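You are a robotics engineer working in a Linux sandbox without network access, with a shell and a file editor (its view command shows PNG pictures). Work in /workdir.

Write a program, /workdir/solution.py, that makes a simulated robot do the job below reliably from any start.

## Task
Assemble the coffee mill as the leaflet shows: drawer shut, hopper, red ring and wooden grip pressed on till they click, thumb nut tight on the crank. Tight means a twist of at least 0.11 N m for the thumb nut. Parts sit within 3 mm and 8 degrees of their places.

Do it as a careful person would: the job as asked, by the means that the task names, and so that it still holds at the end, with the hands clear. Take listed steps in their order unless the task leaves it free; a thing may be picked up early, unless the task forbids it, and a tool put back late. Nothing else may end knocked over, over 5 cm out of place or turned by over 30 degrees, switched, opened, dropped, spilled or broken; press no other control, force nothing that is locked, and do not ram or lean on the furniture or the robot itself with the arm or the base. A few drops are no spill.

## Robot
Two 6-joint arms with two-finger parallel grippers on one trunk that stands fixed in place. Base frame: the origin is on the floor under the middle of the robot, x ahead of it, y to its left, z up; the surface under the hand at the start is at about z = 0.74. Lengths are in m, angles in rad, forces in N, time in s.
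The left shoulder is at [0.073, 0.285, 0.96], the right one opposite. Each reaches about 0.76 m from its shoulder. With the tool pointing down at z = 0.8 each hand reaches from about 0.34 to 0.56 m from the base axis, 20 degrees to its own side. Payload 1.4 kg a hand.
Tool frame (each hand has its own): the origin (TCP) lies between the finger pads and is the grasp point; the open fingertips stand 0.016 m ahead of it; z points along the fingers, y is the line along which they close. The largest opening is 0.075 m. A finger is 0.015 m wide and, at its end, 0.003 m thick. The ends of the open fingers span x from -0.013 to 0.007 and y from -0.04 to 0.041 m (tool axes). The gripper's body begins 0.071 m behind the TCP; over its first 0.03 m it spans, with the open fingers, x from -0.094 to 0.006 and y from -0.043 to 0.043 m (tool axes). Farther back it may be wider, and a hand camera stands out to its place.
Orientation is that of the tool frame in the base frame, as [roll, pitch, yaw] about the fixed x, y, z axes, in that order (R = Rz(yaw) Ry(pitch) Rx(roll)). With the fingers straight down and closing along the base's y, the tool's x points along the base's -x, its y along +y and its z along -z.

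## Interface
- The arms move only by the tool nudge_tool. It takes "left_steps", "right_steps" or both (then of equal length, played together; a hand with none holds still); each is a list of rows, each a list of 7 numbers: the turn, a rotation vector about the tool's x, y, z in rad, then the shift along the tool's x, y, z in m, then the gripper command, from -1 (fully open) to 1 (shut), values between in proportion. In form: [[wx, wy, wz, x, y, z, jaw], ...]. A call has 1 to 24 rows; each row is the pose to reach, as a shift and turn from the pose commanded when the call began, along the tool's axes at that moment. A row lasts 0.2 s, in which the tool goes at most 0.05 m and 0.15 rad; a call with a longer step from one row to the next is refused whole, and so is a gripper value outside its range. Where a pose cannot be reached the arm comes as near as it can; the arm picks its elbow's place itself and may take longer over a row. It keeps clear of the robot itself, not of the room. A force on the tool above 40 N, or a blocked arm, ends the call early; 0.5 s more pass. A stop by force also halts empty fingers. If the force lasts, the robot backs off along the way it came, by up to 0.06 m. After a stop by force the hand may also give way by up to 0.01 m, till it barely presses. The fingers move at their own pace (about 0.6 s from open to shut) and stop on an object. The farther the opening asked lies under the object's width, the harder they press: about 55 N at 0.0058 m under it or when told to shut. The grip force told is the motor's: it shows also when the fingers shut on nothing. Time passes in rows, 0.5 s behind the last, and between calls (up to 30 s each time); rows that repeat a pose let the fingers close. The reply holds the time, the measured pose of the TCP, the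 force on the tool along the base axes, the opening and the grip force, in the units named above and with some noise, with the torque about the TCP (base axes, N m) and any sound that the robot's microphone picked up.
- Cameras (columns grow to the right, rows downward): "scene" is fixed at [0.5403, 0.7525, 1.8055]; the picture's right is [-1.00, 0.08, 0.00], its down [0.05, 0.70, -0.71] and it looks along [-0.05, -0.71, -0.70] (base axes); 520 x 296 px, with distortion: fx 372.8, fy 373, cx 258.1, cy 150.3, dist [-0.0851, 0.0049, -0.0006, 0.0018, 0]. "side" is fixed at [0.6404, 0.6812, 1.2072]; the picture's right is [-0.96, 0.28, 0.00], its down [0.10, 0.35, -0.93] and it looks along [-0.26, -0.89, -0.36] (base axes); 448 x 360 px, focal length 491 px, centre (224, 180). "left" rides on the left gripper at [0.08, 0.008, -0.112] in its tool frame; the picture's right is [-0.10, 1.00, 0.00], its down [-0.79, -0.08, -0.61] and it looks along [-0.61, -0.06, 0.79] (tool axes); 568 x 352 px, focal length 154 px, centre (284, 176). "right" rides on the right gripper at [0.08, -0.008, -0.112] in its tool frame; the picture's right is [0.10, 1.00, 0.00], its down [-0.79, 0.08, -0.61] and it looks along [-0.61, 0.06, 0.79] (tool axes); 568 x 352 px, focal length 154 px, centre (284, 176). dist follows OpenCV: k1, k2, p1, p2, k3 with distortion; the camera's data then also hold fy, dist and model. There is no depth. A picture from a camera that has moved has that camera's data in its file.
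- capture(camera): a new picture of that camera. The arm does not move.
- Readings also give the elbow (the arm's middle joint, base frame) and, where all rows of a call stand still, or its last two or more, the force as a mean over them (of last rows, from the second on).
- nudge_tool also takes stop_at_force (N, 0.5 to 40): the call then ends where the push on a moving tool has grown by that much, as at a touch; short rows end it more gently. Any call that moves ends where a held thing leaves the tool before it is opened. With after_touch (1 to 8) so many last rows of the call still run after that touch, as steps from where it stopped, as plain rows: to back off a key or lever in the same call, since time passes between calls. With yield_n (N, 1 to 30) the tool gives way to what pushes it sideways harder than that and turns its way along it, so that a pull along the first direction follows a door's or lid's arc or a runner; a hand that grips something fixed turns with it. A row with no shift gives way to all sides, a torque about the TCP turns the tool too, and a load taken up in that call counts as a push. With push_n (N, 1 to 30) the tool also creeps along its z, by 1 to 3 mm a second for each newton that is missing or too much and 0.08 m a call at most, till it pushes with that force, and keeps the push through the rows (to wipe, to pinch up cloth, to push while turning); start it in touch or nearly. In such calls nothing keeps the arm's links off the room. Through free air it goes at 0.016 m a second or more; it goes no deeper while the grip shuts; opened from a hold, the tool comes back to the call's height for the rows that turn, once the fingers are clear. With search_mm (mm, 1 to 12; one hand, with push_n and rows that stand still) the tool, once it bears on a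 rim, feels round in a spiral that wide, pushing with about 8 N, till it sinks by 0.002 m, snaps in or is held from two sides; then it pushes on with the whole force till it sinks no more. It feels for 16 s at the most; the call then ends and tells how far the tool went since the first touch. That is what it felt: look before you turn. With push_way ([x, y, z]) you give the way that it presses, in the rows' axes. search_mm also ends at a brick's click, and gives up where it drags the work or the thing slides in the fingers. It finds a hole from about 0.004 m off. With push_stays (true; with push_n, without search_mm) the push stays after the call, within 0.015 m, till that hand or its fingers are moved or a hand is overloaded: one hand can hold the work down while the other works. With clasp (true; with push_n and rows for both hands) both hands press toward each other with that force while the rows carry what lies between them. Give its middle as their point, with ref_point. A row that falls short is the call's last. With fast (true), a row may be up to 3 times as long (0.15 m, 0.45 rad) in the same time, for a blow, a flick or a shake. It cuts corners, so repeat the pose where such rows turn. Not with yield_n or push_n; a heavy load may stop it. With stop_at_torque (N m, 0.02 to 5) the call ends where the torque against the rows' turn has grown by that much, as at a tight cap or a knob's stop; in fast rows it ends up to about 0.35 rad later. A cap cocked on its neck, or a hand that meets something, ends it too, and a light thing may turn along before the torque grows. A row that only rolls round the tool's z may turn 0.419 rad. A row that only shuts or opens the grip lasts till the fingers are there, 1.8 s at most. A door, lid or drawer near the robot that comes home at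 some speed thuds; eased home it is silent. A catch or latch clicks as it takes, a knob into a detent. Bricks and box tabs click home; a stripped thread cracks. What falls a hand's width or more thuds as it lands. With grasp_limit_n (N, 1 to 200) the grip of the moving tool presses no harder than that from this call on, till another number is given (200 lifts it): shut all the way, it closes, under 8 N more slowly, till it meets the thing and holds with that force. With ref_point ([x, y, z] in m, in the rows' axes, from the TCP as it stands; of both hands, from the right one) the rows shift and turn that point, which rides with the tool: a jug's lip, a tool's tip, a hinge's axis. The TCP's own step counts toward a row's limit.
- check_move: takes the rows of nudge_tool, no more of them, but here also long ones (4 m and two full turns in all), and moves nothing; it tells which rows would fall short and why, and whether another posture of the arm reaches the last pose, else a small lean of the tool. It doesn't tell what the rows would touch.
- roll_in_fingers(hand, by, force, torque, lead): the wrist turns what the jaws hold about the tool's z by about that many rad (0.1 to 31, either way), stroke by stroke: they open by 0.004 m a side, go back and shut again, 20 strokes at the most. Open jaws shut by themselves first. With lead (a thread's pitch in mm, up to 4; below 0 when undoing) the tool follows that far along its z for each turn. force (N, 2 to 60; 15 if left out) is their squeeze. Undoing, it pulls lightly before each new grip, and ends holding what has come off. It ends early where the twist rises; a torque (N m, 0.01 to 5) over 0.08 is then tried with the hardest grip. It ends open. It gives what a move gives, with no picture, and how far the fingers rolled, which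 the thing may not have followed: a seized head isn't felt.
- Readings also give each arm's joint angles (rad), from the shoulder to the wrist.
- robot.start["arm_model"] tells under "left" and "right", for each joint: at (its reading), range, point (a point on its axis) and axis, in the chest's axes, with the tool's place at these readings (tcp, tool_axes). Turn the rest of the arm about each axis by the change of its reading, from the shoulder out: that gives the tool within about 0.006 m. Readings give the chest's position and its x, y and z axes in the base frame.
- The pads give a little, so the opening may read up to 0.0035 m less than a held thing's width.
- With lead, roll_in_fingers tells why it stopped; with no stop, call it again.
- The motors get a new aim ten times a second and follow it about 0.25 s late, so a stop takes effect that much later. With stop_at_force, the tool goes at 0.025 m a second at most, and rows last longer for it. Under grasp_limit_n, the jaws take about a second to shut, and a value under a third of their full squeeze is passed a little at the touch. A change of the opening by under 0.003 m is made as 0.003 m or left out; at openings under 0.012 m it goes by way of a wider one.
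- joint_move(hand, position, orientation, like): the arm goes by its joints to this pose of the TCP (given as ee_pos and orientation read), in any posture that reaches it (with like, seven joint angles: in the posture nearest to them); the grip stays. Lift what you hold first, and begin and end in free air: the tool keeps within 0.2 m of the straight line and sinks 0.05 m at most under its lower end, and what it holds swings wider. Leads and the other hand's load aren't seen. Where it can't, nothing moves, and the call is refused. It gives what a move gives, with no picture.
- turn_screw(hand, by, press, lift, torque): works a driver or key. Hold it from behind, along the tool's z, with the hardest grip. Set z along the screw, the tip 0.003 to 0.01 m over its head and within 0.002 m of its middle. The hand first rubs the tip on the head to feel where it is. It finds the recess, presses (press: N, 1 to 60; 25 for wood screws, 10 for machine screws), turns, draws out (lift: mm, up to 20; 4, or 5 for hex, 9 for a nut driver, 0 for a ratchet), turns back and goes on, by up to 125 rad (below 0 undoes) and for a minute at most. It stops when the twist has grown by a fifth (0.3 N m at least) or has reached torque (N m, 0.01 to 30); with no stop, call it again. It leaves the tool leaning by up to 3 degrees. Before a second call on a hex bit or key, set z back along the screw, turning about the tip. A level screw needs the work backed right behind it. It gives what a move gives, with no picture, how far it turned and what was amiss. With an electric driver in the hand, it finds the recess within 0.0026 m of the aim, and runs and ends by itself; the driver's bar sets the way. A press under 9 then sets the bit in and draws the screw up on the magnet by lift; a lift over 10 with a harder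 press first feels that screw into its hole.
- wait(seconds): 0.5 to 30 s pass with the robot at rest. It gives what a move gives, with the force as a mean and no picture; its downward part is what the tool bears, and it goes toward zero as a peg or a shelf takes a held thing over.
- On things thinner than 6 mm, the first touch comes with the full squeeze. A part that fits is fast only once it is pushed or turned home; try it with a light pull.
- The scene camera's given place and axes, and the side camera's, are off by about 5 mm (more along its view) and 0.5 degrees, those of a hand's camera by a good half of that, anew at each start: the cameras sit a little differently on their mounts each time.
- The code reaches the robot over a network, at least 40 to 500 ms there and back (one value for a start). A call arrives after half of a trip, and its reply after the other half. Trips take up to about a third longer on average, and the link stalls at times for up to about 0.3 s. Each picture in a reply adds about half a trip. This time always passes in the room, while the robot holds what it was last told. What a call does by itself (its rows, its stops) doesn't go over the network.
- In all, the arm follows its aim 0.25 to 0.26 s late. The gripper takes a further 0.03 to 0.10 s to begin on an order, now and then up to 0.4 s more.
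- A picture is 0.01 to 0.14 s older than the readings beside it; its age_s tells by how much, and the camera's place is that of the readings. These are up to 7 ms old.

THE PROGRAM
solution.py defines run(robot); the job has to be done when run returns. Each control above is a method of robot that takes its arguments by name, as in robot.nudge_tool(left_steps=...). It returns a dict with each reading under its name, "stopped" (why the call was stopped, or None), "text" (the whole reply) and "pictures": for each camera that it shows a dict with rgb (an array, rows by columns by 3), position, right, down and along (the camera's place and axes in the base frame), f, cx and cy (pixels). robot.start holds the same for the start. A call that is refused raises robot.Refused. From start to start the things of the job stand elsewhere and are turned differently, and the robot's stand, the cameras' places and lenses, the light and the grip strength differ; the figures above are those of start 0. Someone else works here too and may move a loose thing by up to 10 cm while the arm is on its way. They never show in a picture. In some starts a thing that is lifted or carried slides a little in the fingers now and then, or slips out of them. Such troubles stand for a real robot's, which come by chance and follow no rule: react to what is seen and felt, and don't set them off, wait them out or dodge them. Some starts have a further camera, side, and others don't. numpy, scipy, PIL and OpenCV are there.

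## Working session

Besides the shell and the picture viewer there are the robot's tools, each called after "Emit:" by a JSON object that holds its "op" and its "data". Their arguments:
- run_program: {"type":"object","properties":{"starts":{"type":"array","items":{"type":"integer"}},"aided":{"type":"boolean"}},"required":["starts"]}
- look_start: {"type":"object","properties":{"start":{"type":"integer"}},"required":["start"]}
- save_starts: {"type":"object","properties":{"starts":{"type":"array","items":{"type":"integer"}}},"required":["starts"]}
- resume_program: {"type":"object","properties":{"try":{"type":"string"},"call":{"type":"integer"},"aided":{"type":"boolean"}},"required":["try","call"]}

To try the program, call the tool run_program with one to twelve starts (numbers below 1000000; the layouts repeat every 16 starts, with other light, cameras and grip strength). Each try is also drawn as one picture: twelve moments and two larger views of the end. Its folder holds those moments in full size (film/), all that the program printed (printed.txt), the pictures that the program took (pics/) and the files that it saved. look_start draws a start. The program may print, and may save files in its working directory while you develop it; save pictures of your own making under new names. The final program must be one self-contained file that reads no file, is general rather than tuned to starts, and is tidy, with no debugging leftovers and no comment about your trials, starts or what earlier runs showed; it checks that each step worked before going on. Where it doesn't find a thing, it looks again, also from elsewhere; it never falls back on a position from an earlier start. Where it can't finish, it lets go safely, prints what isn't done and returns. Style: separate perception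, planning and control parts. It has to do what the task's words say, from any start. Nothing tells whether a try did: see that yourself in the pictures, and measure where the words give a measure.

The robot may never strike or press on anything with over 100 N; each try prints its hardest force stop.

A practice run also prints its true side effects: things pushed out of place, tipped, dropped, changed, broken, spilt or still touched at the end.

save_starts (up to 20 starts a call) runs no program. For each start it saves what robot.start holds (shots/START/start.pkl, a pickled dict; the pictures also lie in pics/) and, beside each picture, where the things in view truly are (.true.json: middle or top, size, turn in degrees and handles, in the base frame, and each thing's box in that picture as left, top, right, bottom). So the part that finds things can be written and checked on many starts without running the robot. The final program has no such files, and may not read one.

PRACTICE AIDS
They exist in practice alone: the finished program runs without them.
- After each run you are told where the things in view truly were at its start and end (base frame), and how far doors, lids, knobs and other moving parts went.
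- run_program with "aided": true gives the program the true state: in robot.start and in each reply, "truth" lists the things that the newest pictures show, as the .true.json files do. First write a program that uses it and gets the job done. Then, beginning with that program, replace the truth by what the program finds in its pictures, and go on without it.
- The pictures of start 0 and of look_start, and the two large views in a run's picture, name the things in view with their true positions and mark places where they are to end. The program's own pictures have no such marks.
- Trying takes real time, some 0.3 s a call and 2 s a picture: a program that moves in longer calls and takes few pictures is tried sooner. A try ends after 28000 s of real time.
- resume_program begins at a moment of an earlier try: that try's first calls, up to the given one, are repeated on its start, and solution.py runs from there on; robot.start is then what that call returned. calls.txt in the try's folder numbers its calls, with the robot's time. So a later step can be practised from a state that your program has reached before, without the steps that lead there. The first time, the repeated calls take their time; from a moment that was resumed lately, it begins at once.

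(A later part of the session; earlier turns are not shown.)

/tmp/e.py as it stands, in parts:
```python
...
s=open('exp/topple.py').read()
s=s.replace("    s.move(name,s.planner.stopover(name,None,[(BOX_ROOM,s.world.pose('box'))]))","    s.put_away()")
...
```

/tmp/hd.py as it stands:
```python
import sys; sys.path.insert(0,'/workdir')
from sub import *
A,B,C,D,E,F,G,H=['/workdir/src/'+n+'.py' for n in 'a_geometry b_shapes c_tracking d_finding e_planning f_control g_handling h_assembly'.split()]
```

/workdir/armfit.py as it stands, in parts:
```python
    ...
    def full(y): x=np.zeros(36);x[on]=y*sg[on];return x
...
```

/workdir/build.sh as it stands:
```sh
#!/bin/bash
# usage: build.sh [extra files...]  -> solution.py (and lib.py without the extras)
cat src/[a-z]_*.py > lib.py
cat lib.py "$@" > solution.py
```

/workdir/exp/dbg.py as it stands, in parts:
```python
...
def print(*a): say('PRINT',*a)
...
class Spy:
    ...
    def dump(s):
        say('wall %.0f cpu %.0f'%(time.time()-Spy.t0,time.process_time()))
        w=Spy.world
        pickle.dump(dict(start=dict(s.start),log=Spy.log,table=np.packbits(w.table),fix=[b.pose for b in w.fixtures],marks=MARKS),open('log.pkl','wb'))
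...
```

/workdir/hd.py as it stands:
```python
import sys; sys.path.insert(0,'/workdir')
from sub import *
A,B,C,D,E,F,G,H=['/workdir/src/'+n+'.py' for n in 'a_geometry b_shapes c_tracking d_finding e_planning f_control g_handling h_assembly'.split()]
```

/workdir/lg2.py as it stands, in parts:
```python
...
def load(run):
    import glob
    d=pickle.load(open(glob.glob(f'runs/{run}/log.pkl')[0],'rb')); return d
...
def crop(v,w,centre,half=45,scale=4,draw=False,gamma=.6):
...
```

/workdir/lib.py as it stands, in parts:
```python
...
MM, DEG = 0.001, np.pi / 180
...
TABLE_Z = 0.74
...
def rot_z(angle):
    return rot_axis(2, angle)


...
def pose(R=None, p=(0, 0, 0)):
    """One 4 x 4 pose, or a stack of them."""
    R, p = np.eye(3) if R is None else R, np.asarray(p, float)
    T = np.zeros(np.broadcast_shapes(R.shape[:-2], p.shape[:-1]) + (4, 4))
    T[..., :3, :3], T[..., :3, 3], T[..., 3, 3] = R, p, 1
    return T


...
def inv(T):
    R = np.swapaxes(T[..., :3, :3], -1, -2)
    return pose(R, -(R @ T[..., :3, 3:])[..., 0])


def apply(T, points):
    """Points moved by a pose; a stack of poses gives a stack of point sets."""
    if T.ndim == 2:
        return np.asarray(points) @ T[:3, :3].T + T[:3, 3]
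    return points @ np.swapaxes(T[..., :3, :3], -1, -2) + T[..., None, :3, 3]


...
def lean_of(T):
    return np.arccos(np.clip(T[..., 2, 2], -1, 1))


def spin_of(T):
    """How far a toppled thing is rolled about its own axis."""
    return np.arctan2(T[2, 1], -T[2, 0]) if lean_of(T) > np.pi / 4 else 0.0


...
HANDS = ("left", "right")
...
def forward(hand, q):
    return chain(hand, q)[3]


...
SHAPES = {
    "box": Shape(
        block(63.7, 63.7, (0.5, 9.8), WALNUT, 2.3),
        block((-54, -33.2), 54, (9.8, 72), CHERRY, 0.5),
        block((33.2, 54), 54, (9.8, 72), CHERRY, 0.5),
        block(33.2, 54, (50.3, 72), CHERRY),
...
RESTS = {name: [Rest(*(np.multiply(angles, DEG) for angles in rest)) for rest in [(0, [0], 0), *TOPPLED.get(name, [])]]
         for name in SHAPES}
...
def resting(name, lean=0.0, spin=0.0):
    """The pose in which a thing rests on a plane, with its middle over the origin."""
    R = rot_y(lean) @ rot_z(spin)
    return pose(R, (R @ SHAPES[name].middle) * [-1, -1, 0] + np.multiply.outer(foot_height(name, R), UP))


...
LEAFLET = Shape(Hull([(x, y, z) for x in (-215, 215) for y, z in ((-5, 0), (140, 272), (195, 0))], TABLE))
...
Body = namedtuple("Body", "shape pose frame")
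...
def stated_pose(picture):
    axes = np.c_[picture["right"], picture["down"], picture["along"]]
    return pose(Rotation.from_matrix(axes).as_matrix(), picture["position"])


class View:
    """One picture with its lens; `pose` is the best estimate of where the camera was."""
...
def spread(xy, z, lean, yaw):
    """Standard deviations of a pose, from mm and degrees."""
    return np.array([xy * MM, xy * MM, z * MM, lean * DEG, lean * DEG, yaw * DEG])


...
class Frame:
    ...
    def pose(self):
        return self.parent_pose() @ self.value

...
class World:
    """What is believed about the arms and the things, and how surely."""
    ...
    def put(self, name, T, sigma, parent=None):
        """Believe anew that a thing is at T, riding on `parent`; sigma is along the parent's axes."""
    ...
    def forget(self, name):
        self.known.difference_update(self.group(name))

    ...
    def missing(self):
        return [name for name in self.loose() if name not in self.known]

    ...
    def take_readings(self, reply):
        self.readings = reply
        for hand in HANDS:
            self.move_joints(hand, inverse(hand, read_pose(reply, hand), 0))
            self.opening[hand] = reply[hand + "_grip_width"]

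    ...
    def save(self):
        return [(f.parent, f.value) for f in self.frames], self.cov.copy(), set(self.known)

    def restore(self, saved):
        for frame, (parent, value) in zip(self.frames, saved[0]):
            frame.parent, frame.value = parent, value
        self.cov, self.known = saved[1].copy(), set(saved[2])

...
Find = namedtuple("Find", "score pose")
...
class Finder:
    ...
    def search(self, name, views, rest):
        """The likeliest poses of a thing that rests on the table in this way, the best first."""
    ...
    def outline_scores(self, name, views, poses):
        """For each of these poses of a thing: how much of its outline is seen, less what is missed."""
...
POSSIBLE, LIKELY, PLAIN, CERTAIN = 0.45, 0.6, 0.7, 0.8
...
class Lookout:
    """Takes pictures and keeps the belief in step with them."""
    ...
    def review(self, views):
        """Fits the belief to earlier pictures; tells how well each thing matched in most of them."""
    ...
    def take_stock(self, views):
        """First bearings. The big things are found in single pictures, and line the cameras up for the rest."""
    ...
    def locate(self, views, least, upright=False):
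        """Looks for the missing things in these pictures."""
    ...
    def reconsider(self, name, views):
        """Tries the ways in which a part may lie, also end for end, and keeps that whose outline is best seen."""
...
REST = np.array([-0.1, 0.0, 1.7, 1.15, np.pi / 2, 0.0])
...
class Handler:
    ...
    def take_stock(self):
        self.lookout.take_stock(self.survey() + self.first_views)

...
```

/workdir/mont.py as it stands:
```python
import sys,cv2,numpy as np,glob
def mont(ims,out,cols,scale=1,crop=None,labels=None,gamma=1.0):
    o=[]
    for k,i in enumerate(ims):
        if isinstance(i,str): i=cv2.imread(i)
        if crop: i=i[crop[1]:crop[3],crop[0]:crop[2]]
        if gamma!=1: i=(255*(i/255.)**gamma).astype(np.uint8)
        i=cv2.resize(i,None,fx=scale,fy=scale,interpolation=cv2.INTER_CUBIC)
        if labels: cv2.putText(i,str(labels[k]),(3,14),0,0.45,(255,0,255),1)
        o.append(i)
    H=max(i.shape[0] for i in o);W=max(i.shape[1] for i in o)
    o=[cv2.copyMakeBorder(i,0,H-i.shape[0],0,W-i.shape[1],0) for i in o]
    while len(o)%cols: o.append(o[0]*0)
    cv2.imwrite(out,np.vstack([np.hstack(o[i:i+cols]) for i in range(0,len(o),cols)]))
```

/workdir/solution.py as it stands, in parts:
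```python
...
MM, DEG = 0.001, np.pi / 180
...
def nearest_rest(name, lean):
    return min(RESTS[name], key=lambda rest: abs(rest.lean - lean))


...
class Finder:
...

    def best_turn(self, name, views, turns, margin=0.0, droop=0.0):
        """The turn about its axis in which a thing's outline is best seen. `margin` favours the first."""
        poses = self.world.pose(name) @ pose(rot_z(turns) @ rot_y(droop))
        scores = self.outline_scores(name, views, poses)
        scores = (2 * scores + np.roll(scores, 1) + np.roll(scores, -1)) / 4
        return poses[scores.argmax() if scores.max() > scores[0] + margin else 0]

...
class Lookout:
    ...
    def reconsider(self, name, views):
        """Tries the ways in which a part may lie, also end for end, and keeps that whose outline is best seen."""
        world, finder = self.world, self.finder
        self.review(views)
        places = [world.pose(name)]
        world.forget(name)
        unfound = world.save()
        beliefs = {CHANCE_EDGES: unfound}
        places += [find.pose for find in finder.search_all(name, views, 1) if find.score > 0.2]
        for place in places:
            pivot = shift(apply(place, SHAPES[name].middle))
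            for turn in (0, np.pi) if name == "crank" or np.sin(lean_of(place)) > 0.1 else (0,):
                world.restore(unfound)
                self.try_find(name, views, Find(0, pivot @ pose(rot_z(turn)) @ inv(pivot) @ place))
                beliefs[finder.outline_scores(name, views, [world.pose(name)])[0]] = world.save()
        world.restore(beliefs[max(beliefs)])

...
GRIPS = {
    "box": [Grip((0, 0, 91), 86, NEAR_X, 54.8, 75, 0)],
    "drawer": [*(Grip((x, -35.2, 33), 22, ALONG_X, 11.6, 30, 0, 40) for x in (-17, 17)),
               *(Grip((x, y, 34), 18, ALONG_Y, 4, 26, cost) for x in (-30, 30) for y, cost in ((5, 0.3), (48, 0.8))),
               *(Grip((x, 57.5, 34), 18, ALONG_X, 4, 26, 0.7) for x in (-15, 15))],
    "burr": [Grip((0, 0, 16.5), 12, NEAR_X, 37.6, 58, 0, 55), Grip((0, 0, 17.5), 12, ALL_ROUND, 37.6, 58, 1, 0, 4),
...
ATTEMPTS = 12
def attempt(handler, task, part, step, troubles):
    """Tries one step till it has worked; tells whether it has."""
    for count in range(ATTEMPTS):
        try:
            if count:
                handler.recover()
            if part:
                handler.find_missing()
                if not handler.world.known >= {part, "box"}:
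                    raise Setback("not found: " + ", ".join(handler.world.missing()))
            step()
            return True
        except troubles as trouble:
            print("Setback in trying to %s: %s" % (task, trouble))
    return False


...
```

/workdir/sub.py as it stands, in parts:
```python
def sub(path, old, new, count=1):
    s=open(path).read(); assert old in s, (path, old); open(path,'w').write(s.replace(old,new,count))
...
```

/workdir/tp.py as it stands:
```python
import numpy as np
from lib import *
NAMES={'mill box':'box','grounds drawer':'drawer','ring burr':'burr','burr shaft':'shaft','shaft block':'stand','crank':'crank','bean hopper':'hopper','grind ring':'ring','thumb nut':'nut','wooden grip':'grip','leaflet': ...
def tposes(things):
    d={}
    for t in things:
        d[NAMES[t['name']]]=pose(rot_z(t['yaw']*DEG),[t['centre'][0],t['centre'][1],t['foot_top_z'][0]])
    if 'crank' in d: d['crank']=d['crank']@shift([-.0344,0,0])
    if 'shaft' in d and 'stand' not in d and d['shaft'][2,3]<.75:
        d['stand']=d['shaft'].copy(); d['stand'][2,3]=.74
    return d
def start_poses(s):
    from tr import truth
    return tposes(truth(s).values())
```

```bash
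cd /workdir && sed -n '/^SHAPES/,$p' src/b_shapes.py
```

```text
SHAPES = {
    "box": Shape(
        block(63.7, 63.7, (0.5, 9.8), WALNUT, 2.3),
        block((-54, -33.2), 54, (9.8, 72), CHERRY, 0.5),
        block((33.2, 54), 54, (9.8, 72), CHERRY, 0.5),
        block(33.2, 54, (50.3, 72), CHERRY),
        block(33.2, (45, 54), (9.8, 50.3), CHERRY),
        block(58, 58, (72, 84.4), LID, 2.3),
        Lathe([(19.9, 84.4), (27.4, 84.4), (27.4, 95.9), (19.9, 95.9)], IRON, slot=11)),
    "drawer": Shape(
        block((-31.7, -28.3), (-32.8, 59.2), (0, 39.6), BEECH, 0.5),
        block((28.3, 31.7), (-32.8, 59.2), (0, 39.6), BEECH, 0.5),
        block(28.3, (55.5, 59.2), (0, 39.6), BEECH, 0.5),
        block(28.3, (-32.8, -29.4), (0, 39.6), BEECH, 0.5),
        block(28.3, (-29.4, 55.5), (0, 4.5), BEECH),
        block(38.3, (-41, -32.8), (0.3, 45.4), WALNUT, 1),
        Lathe([(0, -59.8), (7.3, -59.8), (8.6, -57.5), (8.6, -52.4), (3.7, -48.9), (3.7, -41), (0, -41)],
              BRASS, (0, 0, 24.9), rot_x(-np.pi / 2))),
    "burr": Shape(
        Lathe([(13.6, 0.5), (18.8, 0.5), (18.8, 19.9), (13.6, 19.9)], STEEL),
        Lathe([(12.5, 0.5), (13.6, 0.5), (13.6, 19.9)], IRON),
        block((-25.6, -18), 3.9, (0.5, 9.6), STEEL),
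        block((18, 25.6), 3.9, (0.5, 9.6), STEEL),
        shade=[drum(12.5, (0.5, 1), IRON)]),
    "shaft": Shape(
        drum(3.9, (0, 19.2), STEEL),
        Lathe([(0, 19.2), (12.2, 19.2), (4.9, 46.1), (0, 46.1)], IRON),
        drum(3.9, (46.1, 99.8), STEEL),
        block(2.6, 2.6, (99.8, 110.5), STEEL),
        Lathe([(0, 110.5), (2.2, 110.5), (2.2, 121.5), (1.5, 123.4), (0, 123.4)], STEEL)),
    "stand": Shape(block(27.3, 27.3, (0.5, 24.1), WALNUT, 2.3)),
    "hopper": Shape(
        Lathe([(0, 0.5), (30.7, 0.5), (29.6, 20.6), (45.8, 51.5), (42.6, 52.6), (14, 24), (0, 24)], BRASS),
        block(44.5, 4.6, (51.8, 56.2), IRON),
        drum(8.8, (48, 61.1), IRON)),
    "ring": Shape(Lathe([(4.3, 0.3), (14.9, 0.3), (14.9, 13), (4.3, 13)], RED)),
    "crank": Shape(
        drum(9, (0.3, 10), IRON),
        drum(7.8, (0.3, 10), IRON, (CRANK_LENGTH, 0, 0)),
        block((0, CRANK_LENGTH), 5.6, (3.7, 8.6), IRON),
        drum(2.9, (10, 23.5), STEEL, (CRANK_LENGTH, 0, 0))),
    "nut": Shape(Lathe([(0, 0.3), (11.8, 0.3), (11.8, 11.6), (9.9, 16.5), (5, 18.6), (0, 19)], BRASS),
                 drum(3, (0.2, 1), IRON)),
    "grip": Shape(Lathe([(0, 0.3), (10.8, 0.3), (10.8, 15.7), (14.8, 24), (13.9, 31), (6, 36.3), (0, 36)], CHERRY)),
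}
WEIGHT = {"box": 8.6, "drawer": 0.6, "burr": 0.8, "shaft": 0.7, "hopper": 1.5, "ring": 0.1, "crank": 0.5, "nut": 0.4,
          "grip": 0.1}
ROUND, TWO_ENDED = ("shaft", "ring", "nut", "grip"), ("burr", "hopper")
SHAFT_IN_STAND = shift([0, 0, 5 * MM])

# How parts come to rest when they fall over (degrees): the lean, the spins that look different,
# and the lean at which the part has to be let go to tip back to the rest before.
Rest = namedtuple("Rest", "lean spins tipping")
TOPPLED = {"shaft": [(95.6, [0], 0)], "grip": [(80.5, [0], 12)], "ring": [(90, [0], 22)],
           "hopper": [(73.5, [0, 45, 90, 135], 6), (180, [0], 92)], "nut": [(90, [0], 22), (180, [0], 98)],
           "burr": [(90, [55, 90, 125], 22), (180, [0], 106)],
           "crank": [(90, [90, -90], 52), (170, [180], 76)]}
RESTS = {name: [Rest(*(np.multiply(angles, DEG) for angles in rest)) for rest in [(0, [0], 0), *TOPPLED.get(name, [])]]
         for name in SHAPES}


def nearest_rest(name, lean):
    return min(RESTS[name], key=lambda rest: abs(rest.lean - lean))


def foot_height(name, R):
    """How high the origin is when the thing touches a plane with these axes."""
    return -(R[..., 2, :] @ SHAPES[name].corners.T).min(-1) * (lean_of(R) > 0.01)


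def resting(name, lean=0.0, spin=0.0):
    """The pose in which a thing rests on a plane, with its middle over the origin."""
    R = rot_y(lean) @ rot_z(spin)
    return pose(R, (R @ SHAPES[name].middle) * [-1, -1, 0] + np.multiply.outer(foot_height(name, R), UP))


def settled(name, T):
    """The pose that a thing takes when it is let go on the table at T."""
    R = rot_exp(unit(np.cross(UP, T[:3, 2])) * (nearest_rest(name, lean_of(T)).lean - lean_of(T))) @ T[:3, :3]
    return pose(R, [*T[:2, 3], TABLE_Z + foot_height(name, R)])


# The leaflet leans back from its lower edge. Its pictures: to the right and up from the middle of that edge.
LEAFLET_SLOPE = rot_x(62 * DEG)
LEAFLET = Shape(Hull([(x, y, z) for x in (-215, 215) for y, z in ((-5, 0), (140, 272), (195, 0))], TABLE))
LEAFLET_PICTURES = [[(-153, 220), (-52, 219), (49, 206), (149, 209)], [(-150, 122), (-50, 111), (51, 120), (157, 104)],
                    [(-176, 25), (-23, 38), (124, 49)]]

# Cross-sections of a finger: z, then x of its front and back, then y of its inside and outside.
FINGER_SECTIONS = [(16, 5.5, -3, 0.4, 3.1), (0, 5.9, -13.7, -0.4, 5.3), (-20, 7.4, -31.3, 0.8, 9.6),
                   (-42, 6.7, -48.8, 1.7, 19.8), (-58, 8.3, -76, 2.3, 24.3)]


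def finger_shape(side):
    rims = [[(x, side * y, z) for x in (front, back) for y in ys] for z, front, back, *ys in FINGER_SECTIONS]
    return Shape(*[Hull(a + b, FINGER) for a, b in zip(rims, rims[1:])],
                 block((-93, 7), (side * 3, side * 24), (-70, -57), ROBOT))


FINGERS = {side: finger_shape(side) for side in (-1, 1)}
PALM = Shape(block((-96, 2), 46, (-94, -66), ROBOT), drum(33, (-200, -94), ROBOT, (-44, 0, 0)),
             block((-92, -70), 20, (-115, -94), ROBOT))
HAND_CAMERA = Shape(block((-15, 85), 14, (-134, -122), ROBOT), block((80, 109), 22, (-143, -114), ROBOT))
WRIST_MOTORS = Shape(block((-35, 108), 40, (-35, 90), ROBOT))
LIMB = Shape(drum(45, (-40, 295), ROBOT))
TRUNK = Shape(block((-100, 160), 430, (794, 860), ROBOT), block((-100, 150), 430, (860, 900), ROBOT),
              drum(35, (900, 1500), ROBOT), *(drum(55, (900, 1010), ROBOT, (60, y, 0)) for y in (-300, 300)))


def hand_shapes(tool, opening):
    """Both fingers, the palm and the camera, for one or many tool poses."""
    half = np.multiply.outer(opening, [0, 0.5, 0])
    return [(shape, tool @ shift(side * half)) for side, shape in FINGERS.items()] + [(PALM, tool), (HAND_CAMERA, tool)]
```

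```bash
cd /workdir && cat > rp.py <<'EOF'
"""Rebuild views of a final-build run from its saved pictures."""
from lg2 import *
import json,glob,pickle
class Replay:
    def __init__(s,run,start):
        s.run=run; s.start=pickle.load(open(f'shots/{start}/start.pkl','rb')); s.w=World(s.start)
        s.L=Lookout(None,s.w); s.rest={}
    def pic(s,n):
        f=glob.glob(f'runs/{s.run}/pics/{n:03d}_*.json')[0]; cam=f.split('_')[-1][:-5]
        j={k:np.array(v) if isinstance(v,list) else v for k,v in json.load(open(f)).items()}
        if cam not in HANDS: j={**s.start['pictures'][cam],**{k:v for k,v in j.items() if k in('position',)}}
        j['rgb']=cv2.imread(f[:-5]+'.png')[...,::-1].copy(); return cam,j
    def view(s,n,left=None,right=None,width=.075):
        cam,p=s.pic(n); r=dict(s.start); src={'left':left,'right':right}
        if cam in HANDS: src[cam]=n
        for h in HANDS:
            T=forward(h,REST) if src[h] is None else stated_pose(s.pic(src[h])[1])@inv(s.w.mounts[h])
            r[h+'_ee_pos']=T[:3,3]; r[h+'_orientation']=Rotation.from_matrix(T[:3,:3]).as_euler('xyz'); r[h+'_grip_width']=width if h==cam else .075
        return View(cam,p,r)
EOF
cat > t55.py <<'EOF'
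from rp import *
import time
R=Replay('057_start117',117); w,L,V=R.w,R.L,R.view
def survey(a,g):
    l=[V(a[0]),V(a[1],left=a[0]),V(a[2]),V(a[3]),V(a[4]),V(a[5],left=a[4]),V(a[6]),V(a[7],right=a[6]),V(a[8]),V(a[9]),V(a[10]),V(a[11],right=a[10])]
    return sorted([V(n) for n in g]+l,key=lambda v:v.camera!='scene')
first=[View(n,p,R.start) for n,p in R.start['pictures'].items()]
L.take_stock(survey([5,6,8,11,13,14,17,19,21,24,26,27],[29,30,31,32])+first)
print('missing',w.missing(),w.pose('burr')[:3,3])
w.put('burr',w.pose('burr'),np.ones(6)); w.forget('burr')
glance=[V(54,left=56),V(55,left=56),V(56),V(57,left=56)]; peer=[V(60),V(64),V(66),V(67)]
sur=survey([70,71,73,75,78,79,82,83,85,87,90,91],[93,94,95,96]); close=[V(99),V(102)]
for vs in (glance,peer,sur,close): L.review(vs)
pickle.dump((w.save()[1:],[f.value for f in w.frames],[None if f.parent is None else w.frames.index(f.parent) for f in w.frames],w.table,[b.pose for b in w.fixtures],glance,peer,sur,close),open('v/w117.pkl','wb'))
EOF
cat > t56.py <<'EOF'
from rp import *
R=Replay('057_start117',117); w,L,V=R.w,R.L,R.view
(cov,known),vals,par,w.table,fix,glance,peer,sur,close=pickle.load(open('v/w117.pkl','rb'))
w.restore(([(None if p is None else w.frames[p],v) for p,v in zip(par,vals)],cov,known)); w.fixtures=[Body(LEAFLET,T,None) for T in fix]
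def show(T): return '%s lean %.0f spin %.0f dir %.0f'%((apply(T,SHAPES['burr'].middle)*1e3).round(),lean_of(T)/DEG,spin_of(T)/DEG,np.degrees(np.arctan2(T[1,2],T[0,2])))
tf=Lookout.try_find
def try_find(s,n,v,f):
    r=tf(s,n,v,f); print('   try col %.2f -> %.2f'%(f.score,r),show(f.pose),'->',show(w.pose(n)),'out %.1f'%s.finder.outline_scores(n,close,[w.pose(n)])[0]); return r
Lookout.try_find=try_find
if __name__=='__main__':
    views=[]
    for nm,src,least in (('glance',glance,PLAIN),('peer',peer,LIKELY),('survey',sur,LIKELY),('list',[],POSSIBLE),('list',[],POSSIBLE)):
        if w.missing():
            views+=src; L.review(views); print(nm); L.locate(views,least)
            if 'burr' in w.known:
                print('FOUND',show(w.pose('burr'))); L.reconsider('burr',close); views+=close; print('after reconsider','burr' in w.known,show(w.pose('burr')))
EOF
python t55.py && time python t56.py
```

```text
missing [] [ 0.33 -0.01  0.74]
glance
   try col 0.56 -> 0.00 [348.  33. 750.] lean 180 spin 0 dir 0 -> [349.  31. 750.] lean 180 spin -64 dir -146 out -39.6
   try col 0.56 -> 0.00 [348.  33. 750.] lean 0 spin 0 dir 0 -> [351.  33. 750.] lean 0 spin 0 dir -20 out -40.3
   try col 0.52 -> 0.52 [674. -85. 750.] lean 0 spin 0 dir 0 -> [676. -84. 750.] lean 0 spin 0 dir 57 out 0.8
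   try col 0.52 -> 0.47 [673. -84. 750.] lean 180 spin 0 dir 45 -> [675. -86. 750.] lean 180 spin 166 dir -137 out 1.2
   try col 0.44 -> 0.38 [358.  27. 759.] lean 90 spin 125 dir -135 -> [355.  22. 761.] lean 73 spin 131 dir -139 out -8.8
peer
   try col 0.57 -> 0.00 [350.  33. 750.] lean 0 spin 0 dir 0 -> [363.  28. 750.] lean 0 spin 0 dir 27 out -39.8
   try col 0.57 -> 0.46 [350.  33. 750.] lean 180 spin 0 dir 75 -> [357.  32. 750.] lean 180 spin 89 dir -173 out -29.5
   try col 0.51 -> 0.00 [673. -84. 750.] lean 180 spin 0 dir 45 -> [674. -86. 750.] lean 180 spin 153 dir -146 out 0.4
   try col 0.51 -> 0.51 [674. -84. 750.] lean 0 spin 0 dir 0 -> [676. -84. 750.] lean 0 spin 0 dir 2 out 0.6
   try col 0.50 -> 0.00 [591. -44. 759.] lean 90 spin 55 dir -105 -> [597. -43. 759.] lean 93 spin -15 dir -100 out 2.8
survey
   try col 0.59 -> 0.58 [349.  37. 750.] lean 180 spin 0 dir 0 -> [352.  45. 750.] lean 180 spin 64 dir 14 out -40.0
   try col 0.59 -> 0.59 [349.  38. 750.] lean 0 spin 0 dir 0 -> [357.  33. 750.] lean 0 spin 0 dir 20 out -36.0
   try col 0.52 -> 0.00 [673. -85. 750.] lean 180 spin 0 dir 45 -> [675. -85. 750.] lean 180 spin 150 dir -153 out 0.7
   try col 0.51 -> 0.51 [674. -84. 750.] lean 0 spin 0 dir 0 -> [676. -84. 750.] lean 0 spin 0 dir 144 out 0.6
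   try col 0.50 -> 0.50 [349.  34. 759.] lean 90 spin 90 dir 105 -> [349.  35. 761.] lean 75 spin 48 dir 101 out -26.8
list
   try col 0.59 -> 0.60 [349.  37. 750.] lean 180 spin 0 dir 0 -> [352.  45. 750.] lean 180 spin 66 dir 17 out -41.6
   try col 0.59 -> 0.59 [349.  38. 750.] lean 0 spin 0 dir 0 -> [357.  32. 750.] lean 0 spin 0 dir 9 out -36.5
   try col 0.52 -> 0.47 [673. -85. 750.] lean 180 spin 0 dir 45 -> [675. -84. 750.] lean 180 spin 104 dir 162 out 0.8
   try col 0.51 -> 0.51 [674. -84. 750.] lean 0 spin 0 dir 0 -> [675. -84. 750.] lean 0 spin 0 dir 54 out 0.7
   try col 0.50 -> 0.46 [349.  34. 759.] lean 90 spin 90 dir 105 -> [351.  32. 758.] lean 96 spin 170 dir 110 out -22.5
FOUND [352.  45. 750.] lean 180 spin 66 dir 17
   try col 0.00 -> 0.00 [352.  45. 750.] lean 180 spin 66 dir 17 -> [352.  45. 750.] lean 180 spin 66 dir 17 out -41.8
   try col 0.00 -> 0.00 [351.  37. 750.] lean 0 spin 0 dir 0 -> [351.  37. 750.] lean 0 spin 0 dir 0 out -44.1
   try col 0.00 -> 0.00 [358.  29. 759.] lean 90 spin 125 dir 135 -> [358.  29. 759.] lean 90 spin 143 dir 135 out -16.0
   try col 0.00 -> 0.00 [358.  29. 759.] lean 90 spin 125 dir -45 -> [358.  29. 759.] lean 90 spin 179 dir -45 out -15.3
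   try col 0.00 -> 0.00 [351.  37. 750.] lean 180 spin 0 dir 0 -> [351.  37. 750.] lean 180 spin 78 dir 0 out -37.5
after reconsider False [352.  45. 750.] lean 180 spin 66 dir 17
list
   try col 0.58 -> 0.00 [350.  39. 750.] lean 0 spin 0 dir 0 -> [351.  46. 750.] lean 0 spin 0 dir -177 out -46.5
   try col 0.58 -> 0.00 [350.  38. 750.] lean 180 spin 0 dir 0 -> [352.  45. 750.] lean 180 spin 50 dir 0 out -40.2
   try col 0.54 -> 0.00 [353.  38. 759.] lean 90 spin 55 dir -45 -> [351.  34. 759.] lean 91 spin 0 dir -71 out -26.7
   try col 0.52 -> 0.52 [673. -86. 750.] lean 0 spin 0 dir 0 -> [675. -85. 750.] lean 0 spin 0 dir 16 out 0.3
   try col 0.52 -> 0.00 [672. -85. 750.] lean 180 spin 0 dir 45 -> [674. -85. 750.] lean 180 spin 154 dir -150 out 0.5
FOUND [675. -85. 750.] lean 0 spin 0 dir 16
   try col 0.00 -> 0.00 [675. -85. 750.] lean 0 spin 0 dir -17 -> [675. -85. 750.] lean 0 spin 0 dir -17 out 0.9
   try col 0.00 -> 0.00 [351.  37. 750.] lean 0 spin 0 dir 0 -> [351.  37. 750.] lean 0 spin 0 dir 0 out -44.2
   try col 0.00 -> 0.00 [358.  28. 759.] lean 90 spin 125 dir 135 -> [358.  28. 759.] lean 90 spin 143 dir 135 out -14.9
   try col 0.00 -> 0.00 [358.  28. 759.] lean 90 spin 125 dir -45 -> [358.  28. 759.] lean 90 spin 161 dir -45 out -16.9
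   try col 0.00 -> 0.00 [350.  37. 750.] lean 180 spin 0 dir 0 -> [350.  37. 750.] lean 180 spin 78 dir 0 out -36.1
after reconsider False [675. -85. 750.] lean 0 spin 0 dir -17
real	1m9.849s
user	1m53.513s
sys	0m0.256s
```

```bash
cd /workdir && cat > t57.py <<'EOF'
from t56 import *
Lookout.try_find=tf
L.review(close)
# brute force: best outline over a grid of side rests
best=[]
rng=np.random.default_rng(0)
def P(g): return np.array([pose(rot_z(y),[x0,y0,TABLE_Z])@resting('burr',l,s) for x0,y0,y,s,l in g])
g=np.c_[rng.uniform(.345,.37,900),rng.uniform(.02,.045,900),rng.uniform(0,2*np.pi,900),rng.uniform(50,130,900)*DEG,np.full(900,np.pi/2)]
for sc in (1,.7,.5,.3,.2,0):
    s=L.finder.outline_scores('burr',close,P(g)); top=g[s.argsort()[::-1][:8]]; print(np.sort(s)[::-1][:8],top[0]*[1e3,1e3,57.3,57.3,57.3])
    g=np.repeat(top,25,0)+sc*rng.normal(size=(200,5))*[.002,.002,.1,.15,.03]*(np.arange(200)%25>0)[:,None]
T=P(top[:1])[0]; print(show(T)); pickle.dump(T,open('v/T117.pkl','wb'))
ims=[]
for TT in (T,L.finder.search('burr',close,RESTS['burr'][1])[0].pose):
    w.put('burr',TT,spread(1,1,1,1))
    for v in close+[glance[2],glance[1]]:
        w.take_readings(v.readings); ims.append(crop(v,w,apply(T,SHAPES['burr'].middle),50 if v in close else 25,3.6 if v in close else 7.2,1,gamma=1))
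mont(ims,'v/a.png',4)
EOF
time python t57.py
```

```text
[52.56 44.93 28.35 27.74 27.15 25.27 16.76 14.58] [356.89  25.57 220.98 106.5   90.01]
[60.97 59.68 59.33 58.26 56.66 52.56 51.21 50.83] [357.02  23.69  35.74 117.05  88.68]
[69.87 69.59 68.96 68.12 65.99 65.97 65.22 64.75] [357.56  24.57 217.98 102.94  90.24]
[81.78 76.04 75.38 74.21 73.86 73.5  72.02 71.97] [357.4   24.77  36.63  51.32  91.44]
[89.47 89.26 86.04 83.58 81.78 80.66 77.22 77.18] [357.19  24.42  36.16  51.24  90.96]
[91.98 91.5  90.03 89.72 89.63 89.55 89.47 89.26] [357.4   24.7   35.71  51.8   90.55]
[357.  25. 759.] lean 91 spin 52 dir 36
real	0m13.689s
user	0m14.151s
sys	0m0.091s
```

View /workdir/v/a.png

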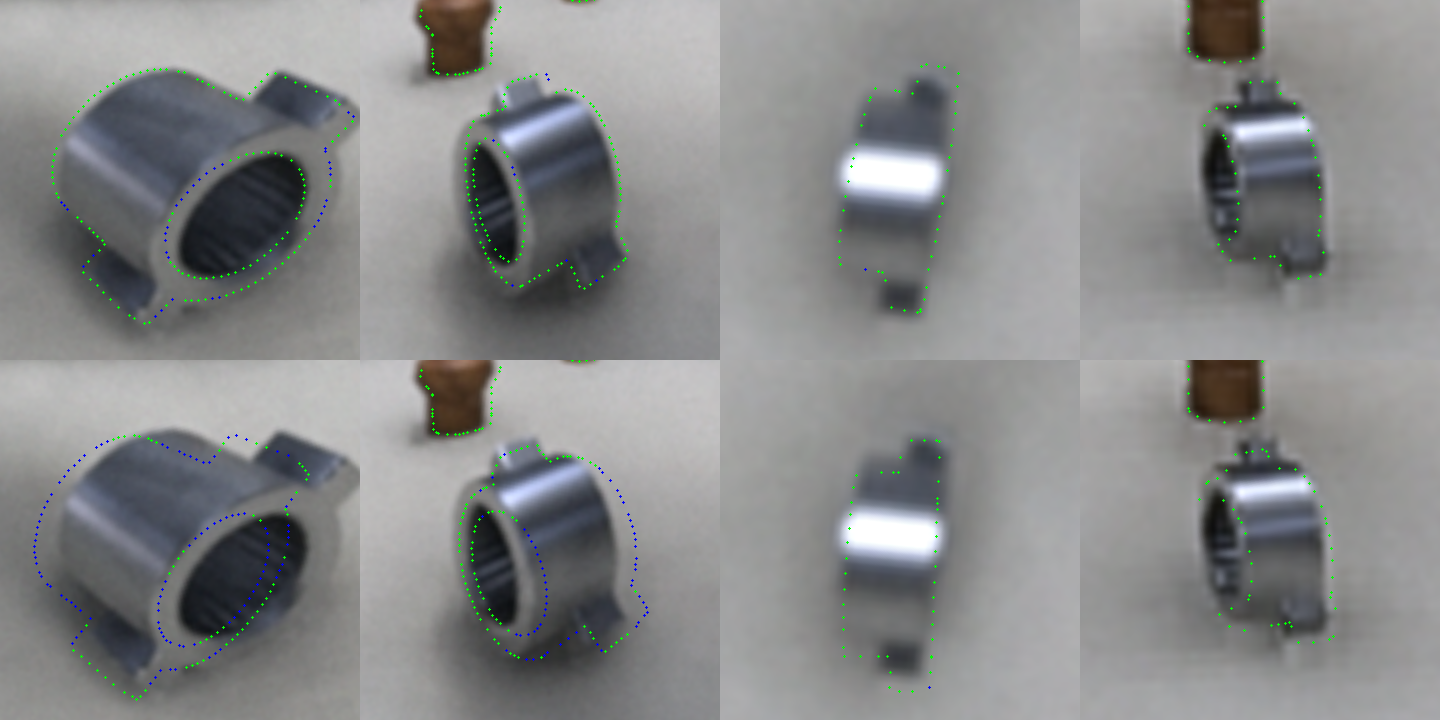

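```bash
cd /workdir && cat > t58.py <<'EOF'
from t56 import *
import time
Lookout.try_find=tf
L.review(close); s0=w.save()
for c in ((.358,.029),(.351,.037),(.353,.038),(.362,.020)):
  for spin in (55,125):
    o=[];t=time.time()
    for yaw in range(0,360,30):
        w.restore(s0); T=pose(rot_z(yaw*DEG),[*c,TABLE_Z])@resting('burr',np.pi/2,spin*DEG)
        L.try_find('burr',close,Find(0,T)); o.append('%d'%L.finder.outline_scores('burr',close,[w.pose('burr')])[0])
    print(c,spin,' '.join(o),'t %.1f'%(time.time()-t))
EOF
time python t58.py; grep -l "flip \[" runs/*/out.txt | wc -l; grep -h "flip \[" runs/0[3-5]*/out.txt | cut -c1-150 | awk '{print}' | head -70
```

```text
(0.358, 0.029) 55 -2 102 104 -5 -15 -15 -10 89 87 -4 -16 -13 t 17.5
(0.358, 0.029) 125 -13 99 102 -7 -13 -15 -10 86 53 -7 -16 -9 t 18.5
(0.351, 0.037) 55 8 13 43 -7 -28 -25 7 -18 -29 -13 -30 -28 t 19.0
(0.351, 0.037) 125 1 0 -25 -9 -26 -24 0 5 29 -9 -30 -28 t 19.1
(0.353, 0.038) 55 -21 -11 64 -15 -24 -17 -20 -11 -7 -17 -27 -23 t 21.5
(0.353, 0.038) 125 -21 -12 -25 -16 -25 -20 -18 -12 -23 -19 -26 -23 t 21.1
(0.362, 0.02) 55 -12 35 106 -16 -8 -20 3 54 88 -15 -17 -19 t 16.4
(0.362, 0.02) 125 -10 102 103 -13 -12 -20 -1 12 89 -16 -13 -21 t 17.1
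36
390   flip [90:87 90:87 0:-17 90:87 90:86] ring e-t [-4.  -1.9 -0.5] yaw 0 tilt 90/90 foot 0
441   flip [0:101 0:101 106:10 90:-18] ring e-t [-3.7 -2.  -0.4] yaw -0 tilt 0/0 foot 0
204   flip [0:376 0:371 74:-26 74:-62] hopper e-t [-4.9 -0.1  0.6] yaw -0 tilt 0/0 foot 0
 52   flip [180:95 0:122 90:-20 90:-20 180:93] burr e-t [0.1 2.7 0.2] yaw 1 tilt 0/0 foot 0
150   flip [0:161 0:161 90:1 73:20 180:134] burr e-t [ 0.3 -0.3  0.2] yaw 0 tilt 0/0 foot 0
145   flip [0:123 0:127 90:10 90:7 180:107] burr e-t [0.2 2.1 0.2] yaw 0 tilt 0/0 foot 0
340   flip [0:302 0:305 74:-50 74:-94] hopper e-t [-1.8 -0.2  0.8] yaw -0 tilt 0/0 foot 0
279   flip [0:342 0:342 74:-55 74:-57] hopper e-t [-7.5  1.9  0.5] yaw 0 tilt 0/0 foot 0
434   flip [0:190 0:115 0:190 0:115 65:25 98:35 172:52 173:33] crank e-t [-7.9  2.1 -0.1] yaw 1 tilt 0/0 foot 0
356   flip [0:168 0:73 0:168 0:73 117:60 106:32 169:22 172:19] crank e-t [ 4.5 -5.1 -0.2] yaw 0 tilt 0/0 foot 0
374   flip [0:180 0:118 0:118 0:180 98:33 80:6 170:-48 176:45] crank e-t [ 5.1 -2.6 -0.1] yaw 1 tilt 0/0 foot 0
383   flip [170:168 172:37 0:46 0:58 90:-48 90:-38 170:168 171:31] crank e-t [-0.8 -5.7  0.3] yaw 0 tilt 170/170 foot -14
420   flip [0:3 0:1 0:30 0:48 97:65 87:106 169:49 171:35] crank e-t [ -6.4 -15.1  -0.3] yaw -2 tilt 87/90 foot -2
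449   flip [92:135 99:111 0:60 0:44 98:119 91:139 176:98 174:73] crank e-t [-0.6 -6.2 -0.9] yaw 180 tilt 91/90 foot -2
478   flip [90:199 90:110 0:47 0:40 91:142 80:114 174:82 174:51] crank e-t [-0.3 -6.1 -0.3] yaw -0 tilt 90/90 foot -2
508   flip [91:188 84:47 0:69 0:59 91:188 88:115 177:118 173:47] crank e-t [-0.9 -5.8 -0.6] yaw -0 tilt 91/90 foot -2
537   flip [0:205 0:129 0:130 0:204 109:61 90:-21 172:36 174:69] crank e-t [-0.6 -6.2 -0.1] yaw 0 tilt 0/0 foot 0
138   flip [0:149 0:148 109:10 90:-30 180:123] burr e-t [-3.1  2.3  0.1] yaw 0 tilt 0/0 foot 0
239   flip [0:254 0:254 74:-21 74:-28] hopper e-t [-5.1 -2.7  0.8] yaw 0 tilt 0/0 foot 0
182   flip [0:-42 0:-37 90:-40 90:-36 180:-37] burr e-t [ 293.5 -331.9  -83.8] yaw 37 tilt 0/0 foot 84
230   flip [180:-32 0:-35 90:-41 90:-36 180:-36] burr e-t [ 294.  -328.6  -84.3] yaw 72 tilt 180/0 foot 84
313   flip [0:-30 0:-32 90:-38 90:-41 180:-34] burr e-t [ 294.  -328.7  -83.8] yaw 45 tilt 0/0 foot 84
348   flip [0:194 0:196 0:196 0:196 98:79 80:73 178:152 172:45] crank e-t [ 0.4  0.4 -0.1] yaw -0 tilt 0/0 foot 0
367   flip [0:71 0:70 84:26 101:26 180:21] nut e-t [ 6.6 -1.8  0.6] yaw 0 tilt 0/0 foot 0
 77   flip [0:318 0:319 74:-32 74:-42 180:-13] hopper e-t [-1.7 -8.7  0.8] yaw -0 tilt 0/0 foot 0
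102   flip [0:313 0:313 74:-48 74:-52 180:-26] hopper e-t [-1.5 -6.2  0.9] yaw -0 tilt 0/0 foot 0
177   flip [73:234 74:-81 0:-80 73:232 74:-83 180:-48] hopper e-t [-2.4 -5.3  0.5] yaw -2 tilt 73/74 foot -13
206   flip [0:335 0:334 74:-55 74:-53 180:-11] hopper e-t [-2.6 -5.3  0.7] yaw -1 tilt 0/0 foot 0
109   flip [73:315 74:-50 0:-25 74:315 74:-44 180:-11] hopper e-t [-1.5 -2.   0.8] yaw 0 tilt 74/74 foot -14
135   flip [180:165 0:-75 74:-64 74:-67 180:167] hopper e-t [-2.7 -2.2  0.1] yaw 61 tilt 180/180 foot 0
149   flip [0:85 0:-9 80:-11 80:-11] grip e-t [-2.8 -2.8  0.3] yaw 0 tilt 0/0 foot 0
178   flip [74:261 74:-63 0:-48 74:264 74:-67 180:-53] hopper e-t [-2.9 -3.1  0. ] yaw 0 tilt 74/74 foot -29
207   flip [0:328 0:328 74:-57 74:-63 180:-37] hopper e-t [-3.4 -3.2  0.8] yaw 0 tilt 0/0 foot 0
135   flip [74:325 74:-41 0:-77 74:325 74:-43 180:-36] hopper e-t [-2.1  1.3  0.2] yaw 1 tilt 74/74 foot -18
165   flip [0:337 0:338 74:-26 74:-44 180:-24] hopper e-t [-2.7 -0.8  0.8] yaw -0 tilt 0/0 foot 0
133   flip [74:282 74:-58 0:-66 74:283 74:-59 180:-31] hopper e-t [ 1.7 -2.4  0.2] yaw 1 tilt 74/74 foot -14
164   flip [0:292 0:292 74:-59 74:-43 180:-39] hopper e-t [ 1.9 -3.6  0.8] yaw 0 tilt 0/0 foot 0
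155   flip [74:318 74:-44 0:-61 74:317 74:-45 180:-27] hopper e-t [-3.5 -2.3  0.1] yaw 1 tilt 74/74 foot -13
185   flip [0:330 0:330 74:-23 74:-49 180:-32] hopper e-t [-4.7 -3.7  0.8] yaw -0 tilt 0/0 foot 0
209   flip [0:345 0:346 74:-12 74:-61 180:-23] hopper e-t [-3.9 -3.1  0.7] yaw 0 tilt 0/0 foot 0
128   flip [73:237 74:-98 0:-67 74:248 74:-97 180:-47] hopper e-t [-9.1 -3.5  0. ] yaw 1 tilt 74/74 foot -13
157   flip [0:323 0:323 74:-50 74:-57 180:-28] hopper e-t [-9.  -5.6  0.7] yaw -0 tilt 0/0 foot 0
137   flip [0:88] burr e-t [1.  4.8 0.1] yaw -0 tilt 0/0 foot 0
469   flip [90:-57 90:-69] shaft e-t [-19.3 495.9 -36. ] yaw -35 tilt 90/38 foot -7
474   flip [61:-16 61:-38 96:14 96:15 77:7 73:1 116:-18 116:-35] shaft e-t [ 455.4 -857.8  -42. ] yaw -24 tilt 96/38 foot -7
410   flip [97:-64 97:-77 96:-44 96:-55] shaft e-t [-90.1 281.  738.2] yaw 4 tilt 97/96 foot -752
442   flip [96:-8 96:-8 97:46 96:13 51:-11 51:-35 77:-11 82:39 118:4 118:-13] shaft e-t [-8.9 -4.3 -2.2] yaw -31 tilt 97/96 foot -13
389   flip [43:129 43:-25 96:15 96:-4 64:1 64:-4 76:6 76:-5 113:0 113:-10] shaft e-t [ 0.7 -4.6  0.5] yaw -17 tilt 43/43 foot -10
162   flip [0:121 0:123 99:-6 90:-11 180:112] burr e-t [1.1 6.  0.2] yaw -0 tilt 0/0 foot 0
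633   flip [92:6 90:12] crank e-t [ 512.9 -297.2 -161.6] yaw 0 tilt 90/12 foot 147
120   flip [0:176 0:175 90:5 90:3 180:135] burr e-t [-1.9 -2.4  0.3] yaw -0 tilt 0/0 foot 0
144   flip [0:170 0:171 90:-13 103:9 180:137] burr e-t [-2.7 -2.1  0.2] yaw -0 tilt 0/0 foot 0
561   flip [93:-83 93:-86] crank e-t [  36.7  471.  -157.7] yaw 170 tilt 93/10 foot 147
611   flip [93:-81 93:-86] crank e-t [  36.6  470.9 -157.6] yaw 170 tilt 93/10 foot 147
577   flip [94:-37 94:-33] crank e-t [ 467.  -537.6 -163.2] yaw 27 tilt 94/10 foot 155
 50   flip [0:178 0:178 0:178 0:179 68:57 80:81 171:60 171:32] crank e-t [ 1.5 -8.  -0.2] yaw -0 tilt 0/0 foot 0
172   flip [0:136 0:138 90:-23 90:-30 180:166] burr e-t [ 1.1 -4.1 -0.3] yaw -0 tilt 180/180 foot 0
202   flip [0:135 0:133 90:-15 90:-14 180:161] burr e-t [-21.5  38.1 -15.3] yaw -84 tilt 180/107 foot -7
232   flip [0:133 0:134 90:-14 90:-16 180:166] burr e-t [-36.1  29.8 -15.3] yaw -82 tilt 180/107 foot -6
259   flip [0:134 0:133 77:1 92:2 180:159] burr e-t [ -25.9 -104.   -41.2] yaw -78 tilt 180/180 foot 41
290   flip [0:108 0:112 87:0 86:0 180:136] burr e-t [ 0.5 -3.5 -0.3] yaw -1 tilt 180/180 foot 0
320   flip [0:134 0:134 90:-25 90:-25 180:156] burr e-t [ 27.   10.5 -15.2] yaw 1 tilt 180/106 foot -3
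403   flip [87:143 92:116 0:-4 98:31 87:137 180:-5] burr e-t [ 1.3 -4.3 -0.5] yaw -2 tilt 87/90 foot -6
433   flip [0:159 0:161 90:-24 107:17 180:132] burr e-t [ 1.8 -4.9  0.2] yaw 0 tilt 0/0 foot 0
real	2m30.943s
user	4m6.357s
sys	0m4.976s
```

```bash
cd /workdir && python - <<'EOF'
from hd import *
sub(D,'''    def best_turn(self, name, views, turns''','''    def by_outline(self, name, views, place):
        """For a part on its side near this place: the pose whose outline is best seen."""
        rest, random, count = nearest_rest(name, lean_of(place)), np.random.default_rng(0), 1200
        guesses = np.c_[apply(place, SHAPES[name].middle)[:2] + random.normal(0, 6 * MM, (count, 2)),
                        random.uniform(0, 2 * np.pi, count), random.choice(rest.spins, count)]
        for scatter in np.outer([1, 0.7, 0.4, 0], [2 * MM, 2 * MM, 6 * DEG, 9 * DEG]):
            x, y, yaw, spin = guesses.T
            poses = pose(rot_z(yaw), np.c_[x, y, np.full(len(x), TABLE_Z)]) @ resting(name, rest.lean, spin)
            scores = self.outline_scores(name, views, poses)
            guesses = np.repeat(guesses[scores.argsort()[-8:]], 20, axis=0) + scatter * random.normal(size=(160, 4))
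        return poses[scores.argmax()]

    def best_turn(self, name, views, turns''')
sub(D,'''        for place in places:
            pivot =''','''        if name == "burr":  # It is shiny: its colours don't tell which way it lies.
            places += [finder.by_outline(name, views, place) for place in places[1:] if np.sin(lean_of(place)) > 0.1]
        for place in places:
            pivot =''')
sub(H,'''                if not handler.world.known >= {part, "box"}:
''','''                # Any missing part may lie where the box is to stand.
                needed = set(GRIPS) if part == "box" and count < ATTEMPTS / 2 else {part, "box"}
                if not handler.world.known >= needed:
''')
EOF
./build.sh; cp v/final_057.py solution.py; time python t56.py | tail -12
cat > t58.py <<'EOF'
from t56 import *
import time
Lookout.try_find=tf
L.review(close)
for c in ((.358,.029),(.351,.037),(.353,.038),(.362,.020),(.35,.02),(.365,.033),(.357,.012),(.344,.025)):
    t=time.time(); T=L.finder.by_outline('burr',close,pose(np.eye(3),[*c,TABLE_Z])@resting('burr',np.pi/2,0.))
    print(c,show(T),L.finder.outline_scores('burr',close,[T]),'t %.1f'%(time.time()-t))
EOF
python t58.py
```

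```text
   try col 0.52 -> 0.47 [673. -85. 750.] lean 180 spin 0 dir 45 -> [675. -84. 750.] lean 180 spin 104 dir 162 out 0.8
   try col 0.51 -> 0.51 [674. -84. 750.] lean 0 spin 0 dir 0 -> [675. -84. 750.] lean 0 spin 0 dir 54 out 0.7
   try col 0.50 -> 0.46 [349.  34. 759.] lean 90 spin 90 dir 105 -> [351.  32. 758.] lean 96 spin 170 dir 110 out -22.5
FOUND [352.  45. 750.] lean 180 spin 66 dir 17
   try col 0.00 -> 0.00 [352.  45. 750.] lean 180 spin 66 dir 17 -> [352.  45. 750.] lean 180 spin 66 dir 17 out -41.8
   try col 0.00 -> 0.00 [351.  37. 750.] lean 0 spin 0 dir 0 -> [351.  37. 750.] lean 0 spin 0 dir 0 out -44.1
   try col 0.00 -> 0.00 [358.  29. 759.] lean 90 spin 125 dir 135 -> [358.  29. 759.] lean 90 spin 143 dir 135 out -16.0
   try col 0.00 -> 0.00 [358.  29. 759.] lean 90 spin 125 dir -45 -> [358.  29. 759.] lean 90 spin 179 dir -45 out -15.3
   try col 0.00 -> 0.00 [351.  37. 750.] lean 180 spin 0 dir 0 -> [351.  37. 750.] lean 180 spin 78 dir 0 out -37.5
   try col 0.00 -> 0.15 [358.  24. 758.] lean 90 spin 71 dir -143 -> [356.  22. 759.] lean 86 spin 70 dir -149 out 52.0
   try col 0.00 -> 0.30 [358.  24. 758.] lean 90 spin 71 dir 37 -> [357.  23. 759.] lean 91 spin 50 dir 36 out 104.8
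after reconsider True [357.  23. 759.] lean 91 spin 50 dir 36
(0.358, 0.029) [357.  24. 759.] lean 90 spin 83 dir -144 [81.6] t 10.5
(0.351, 0.037) [358.  24. 759.] lean 90 spin 85 dir -143 [79.6] t 10.5
(0.353, 0.038) [357.  24. 759.] lean 90 spin 87 dir -144 [76.78] t 10.4
(0.362, 0.02) [358.  24. 758.] lean 90 spin 79 dir -144 [78.87] t 10.4
(0.35, 0.02) [358.  25. 759.] lean 90 spin 67 dir 38 [77.35] t 10.1
(0.365, 0.033) [357.  25. 759.] lean 90 spin 55 dir 38 [92.54] t 10.7
(0.357, 0.012) [357.  24. 759.] lean 90 spin 82 dir -144 [81.69] t 10.6
(0.344, 0.025) [358.  24. 758.] lean 90 spin 78 dir -144 [78.11] t 10.5
real	1m0.893s
user	1m32.180s
sys	0m0.236s
```

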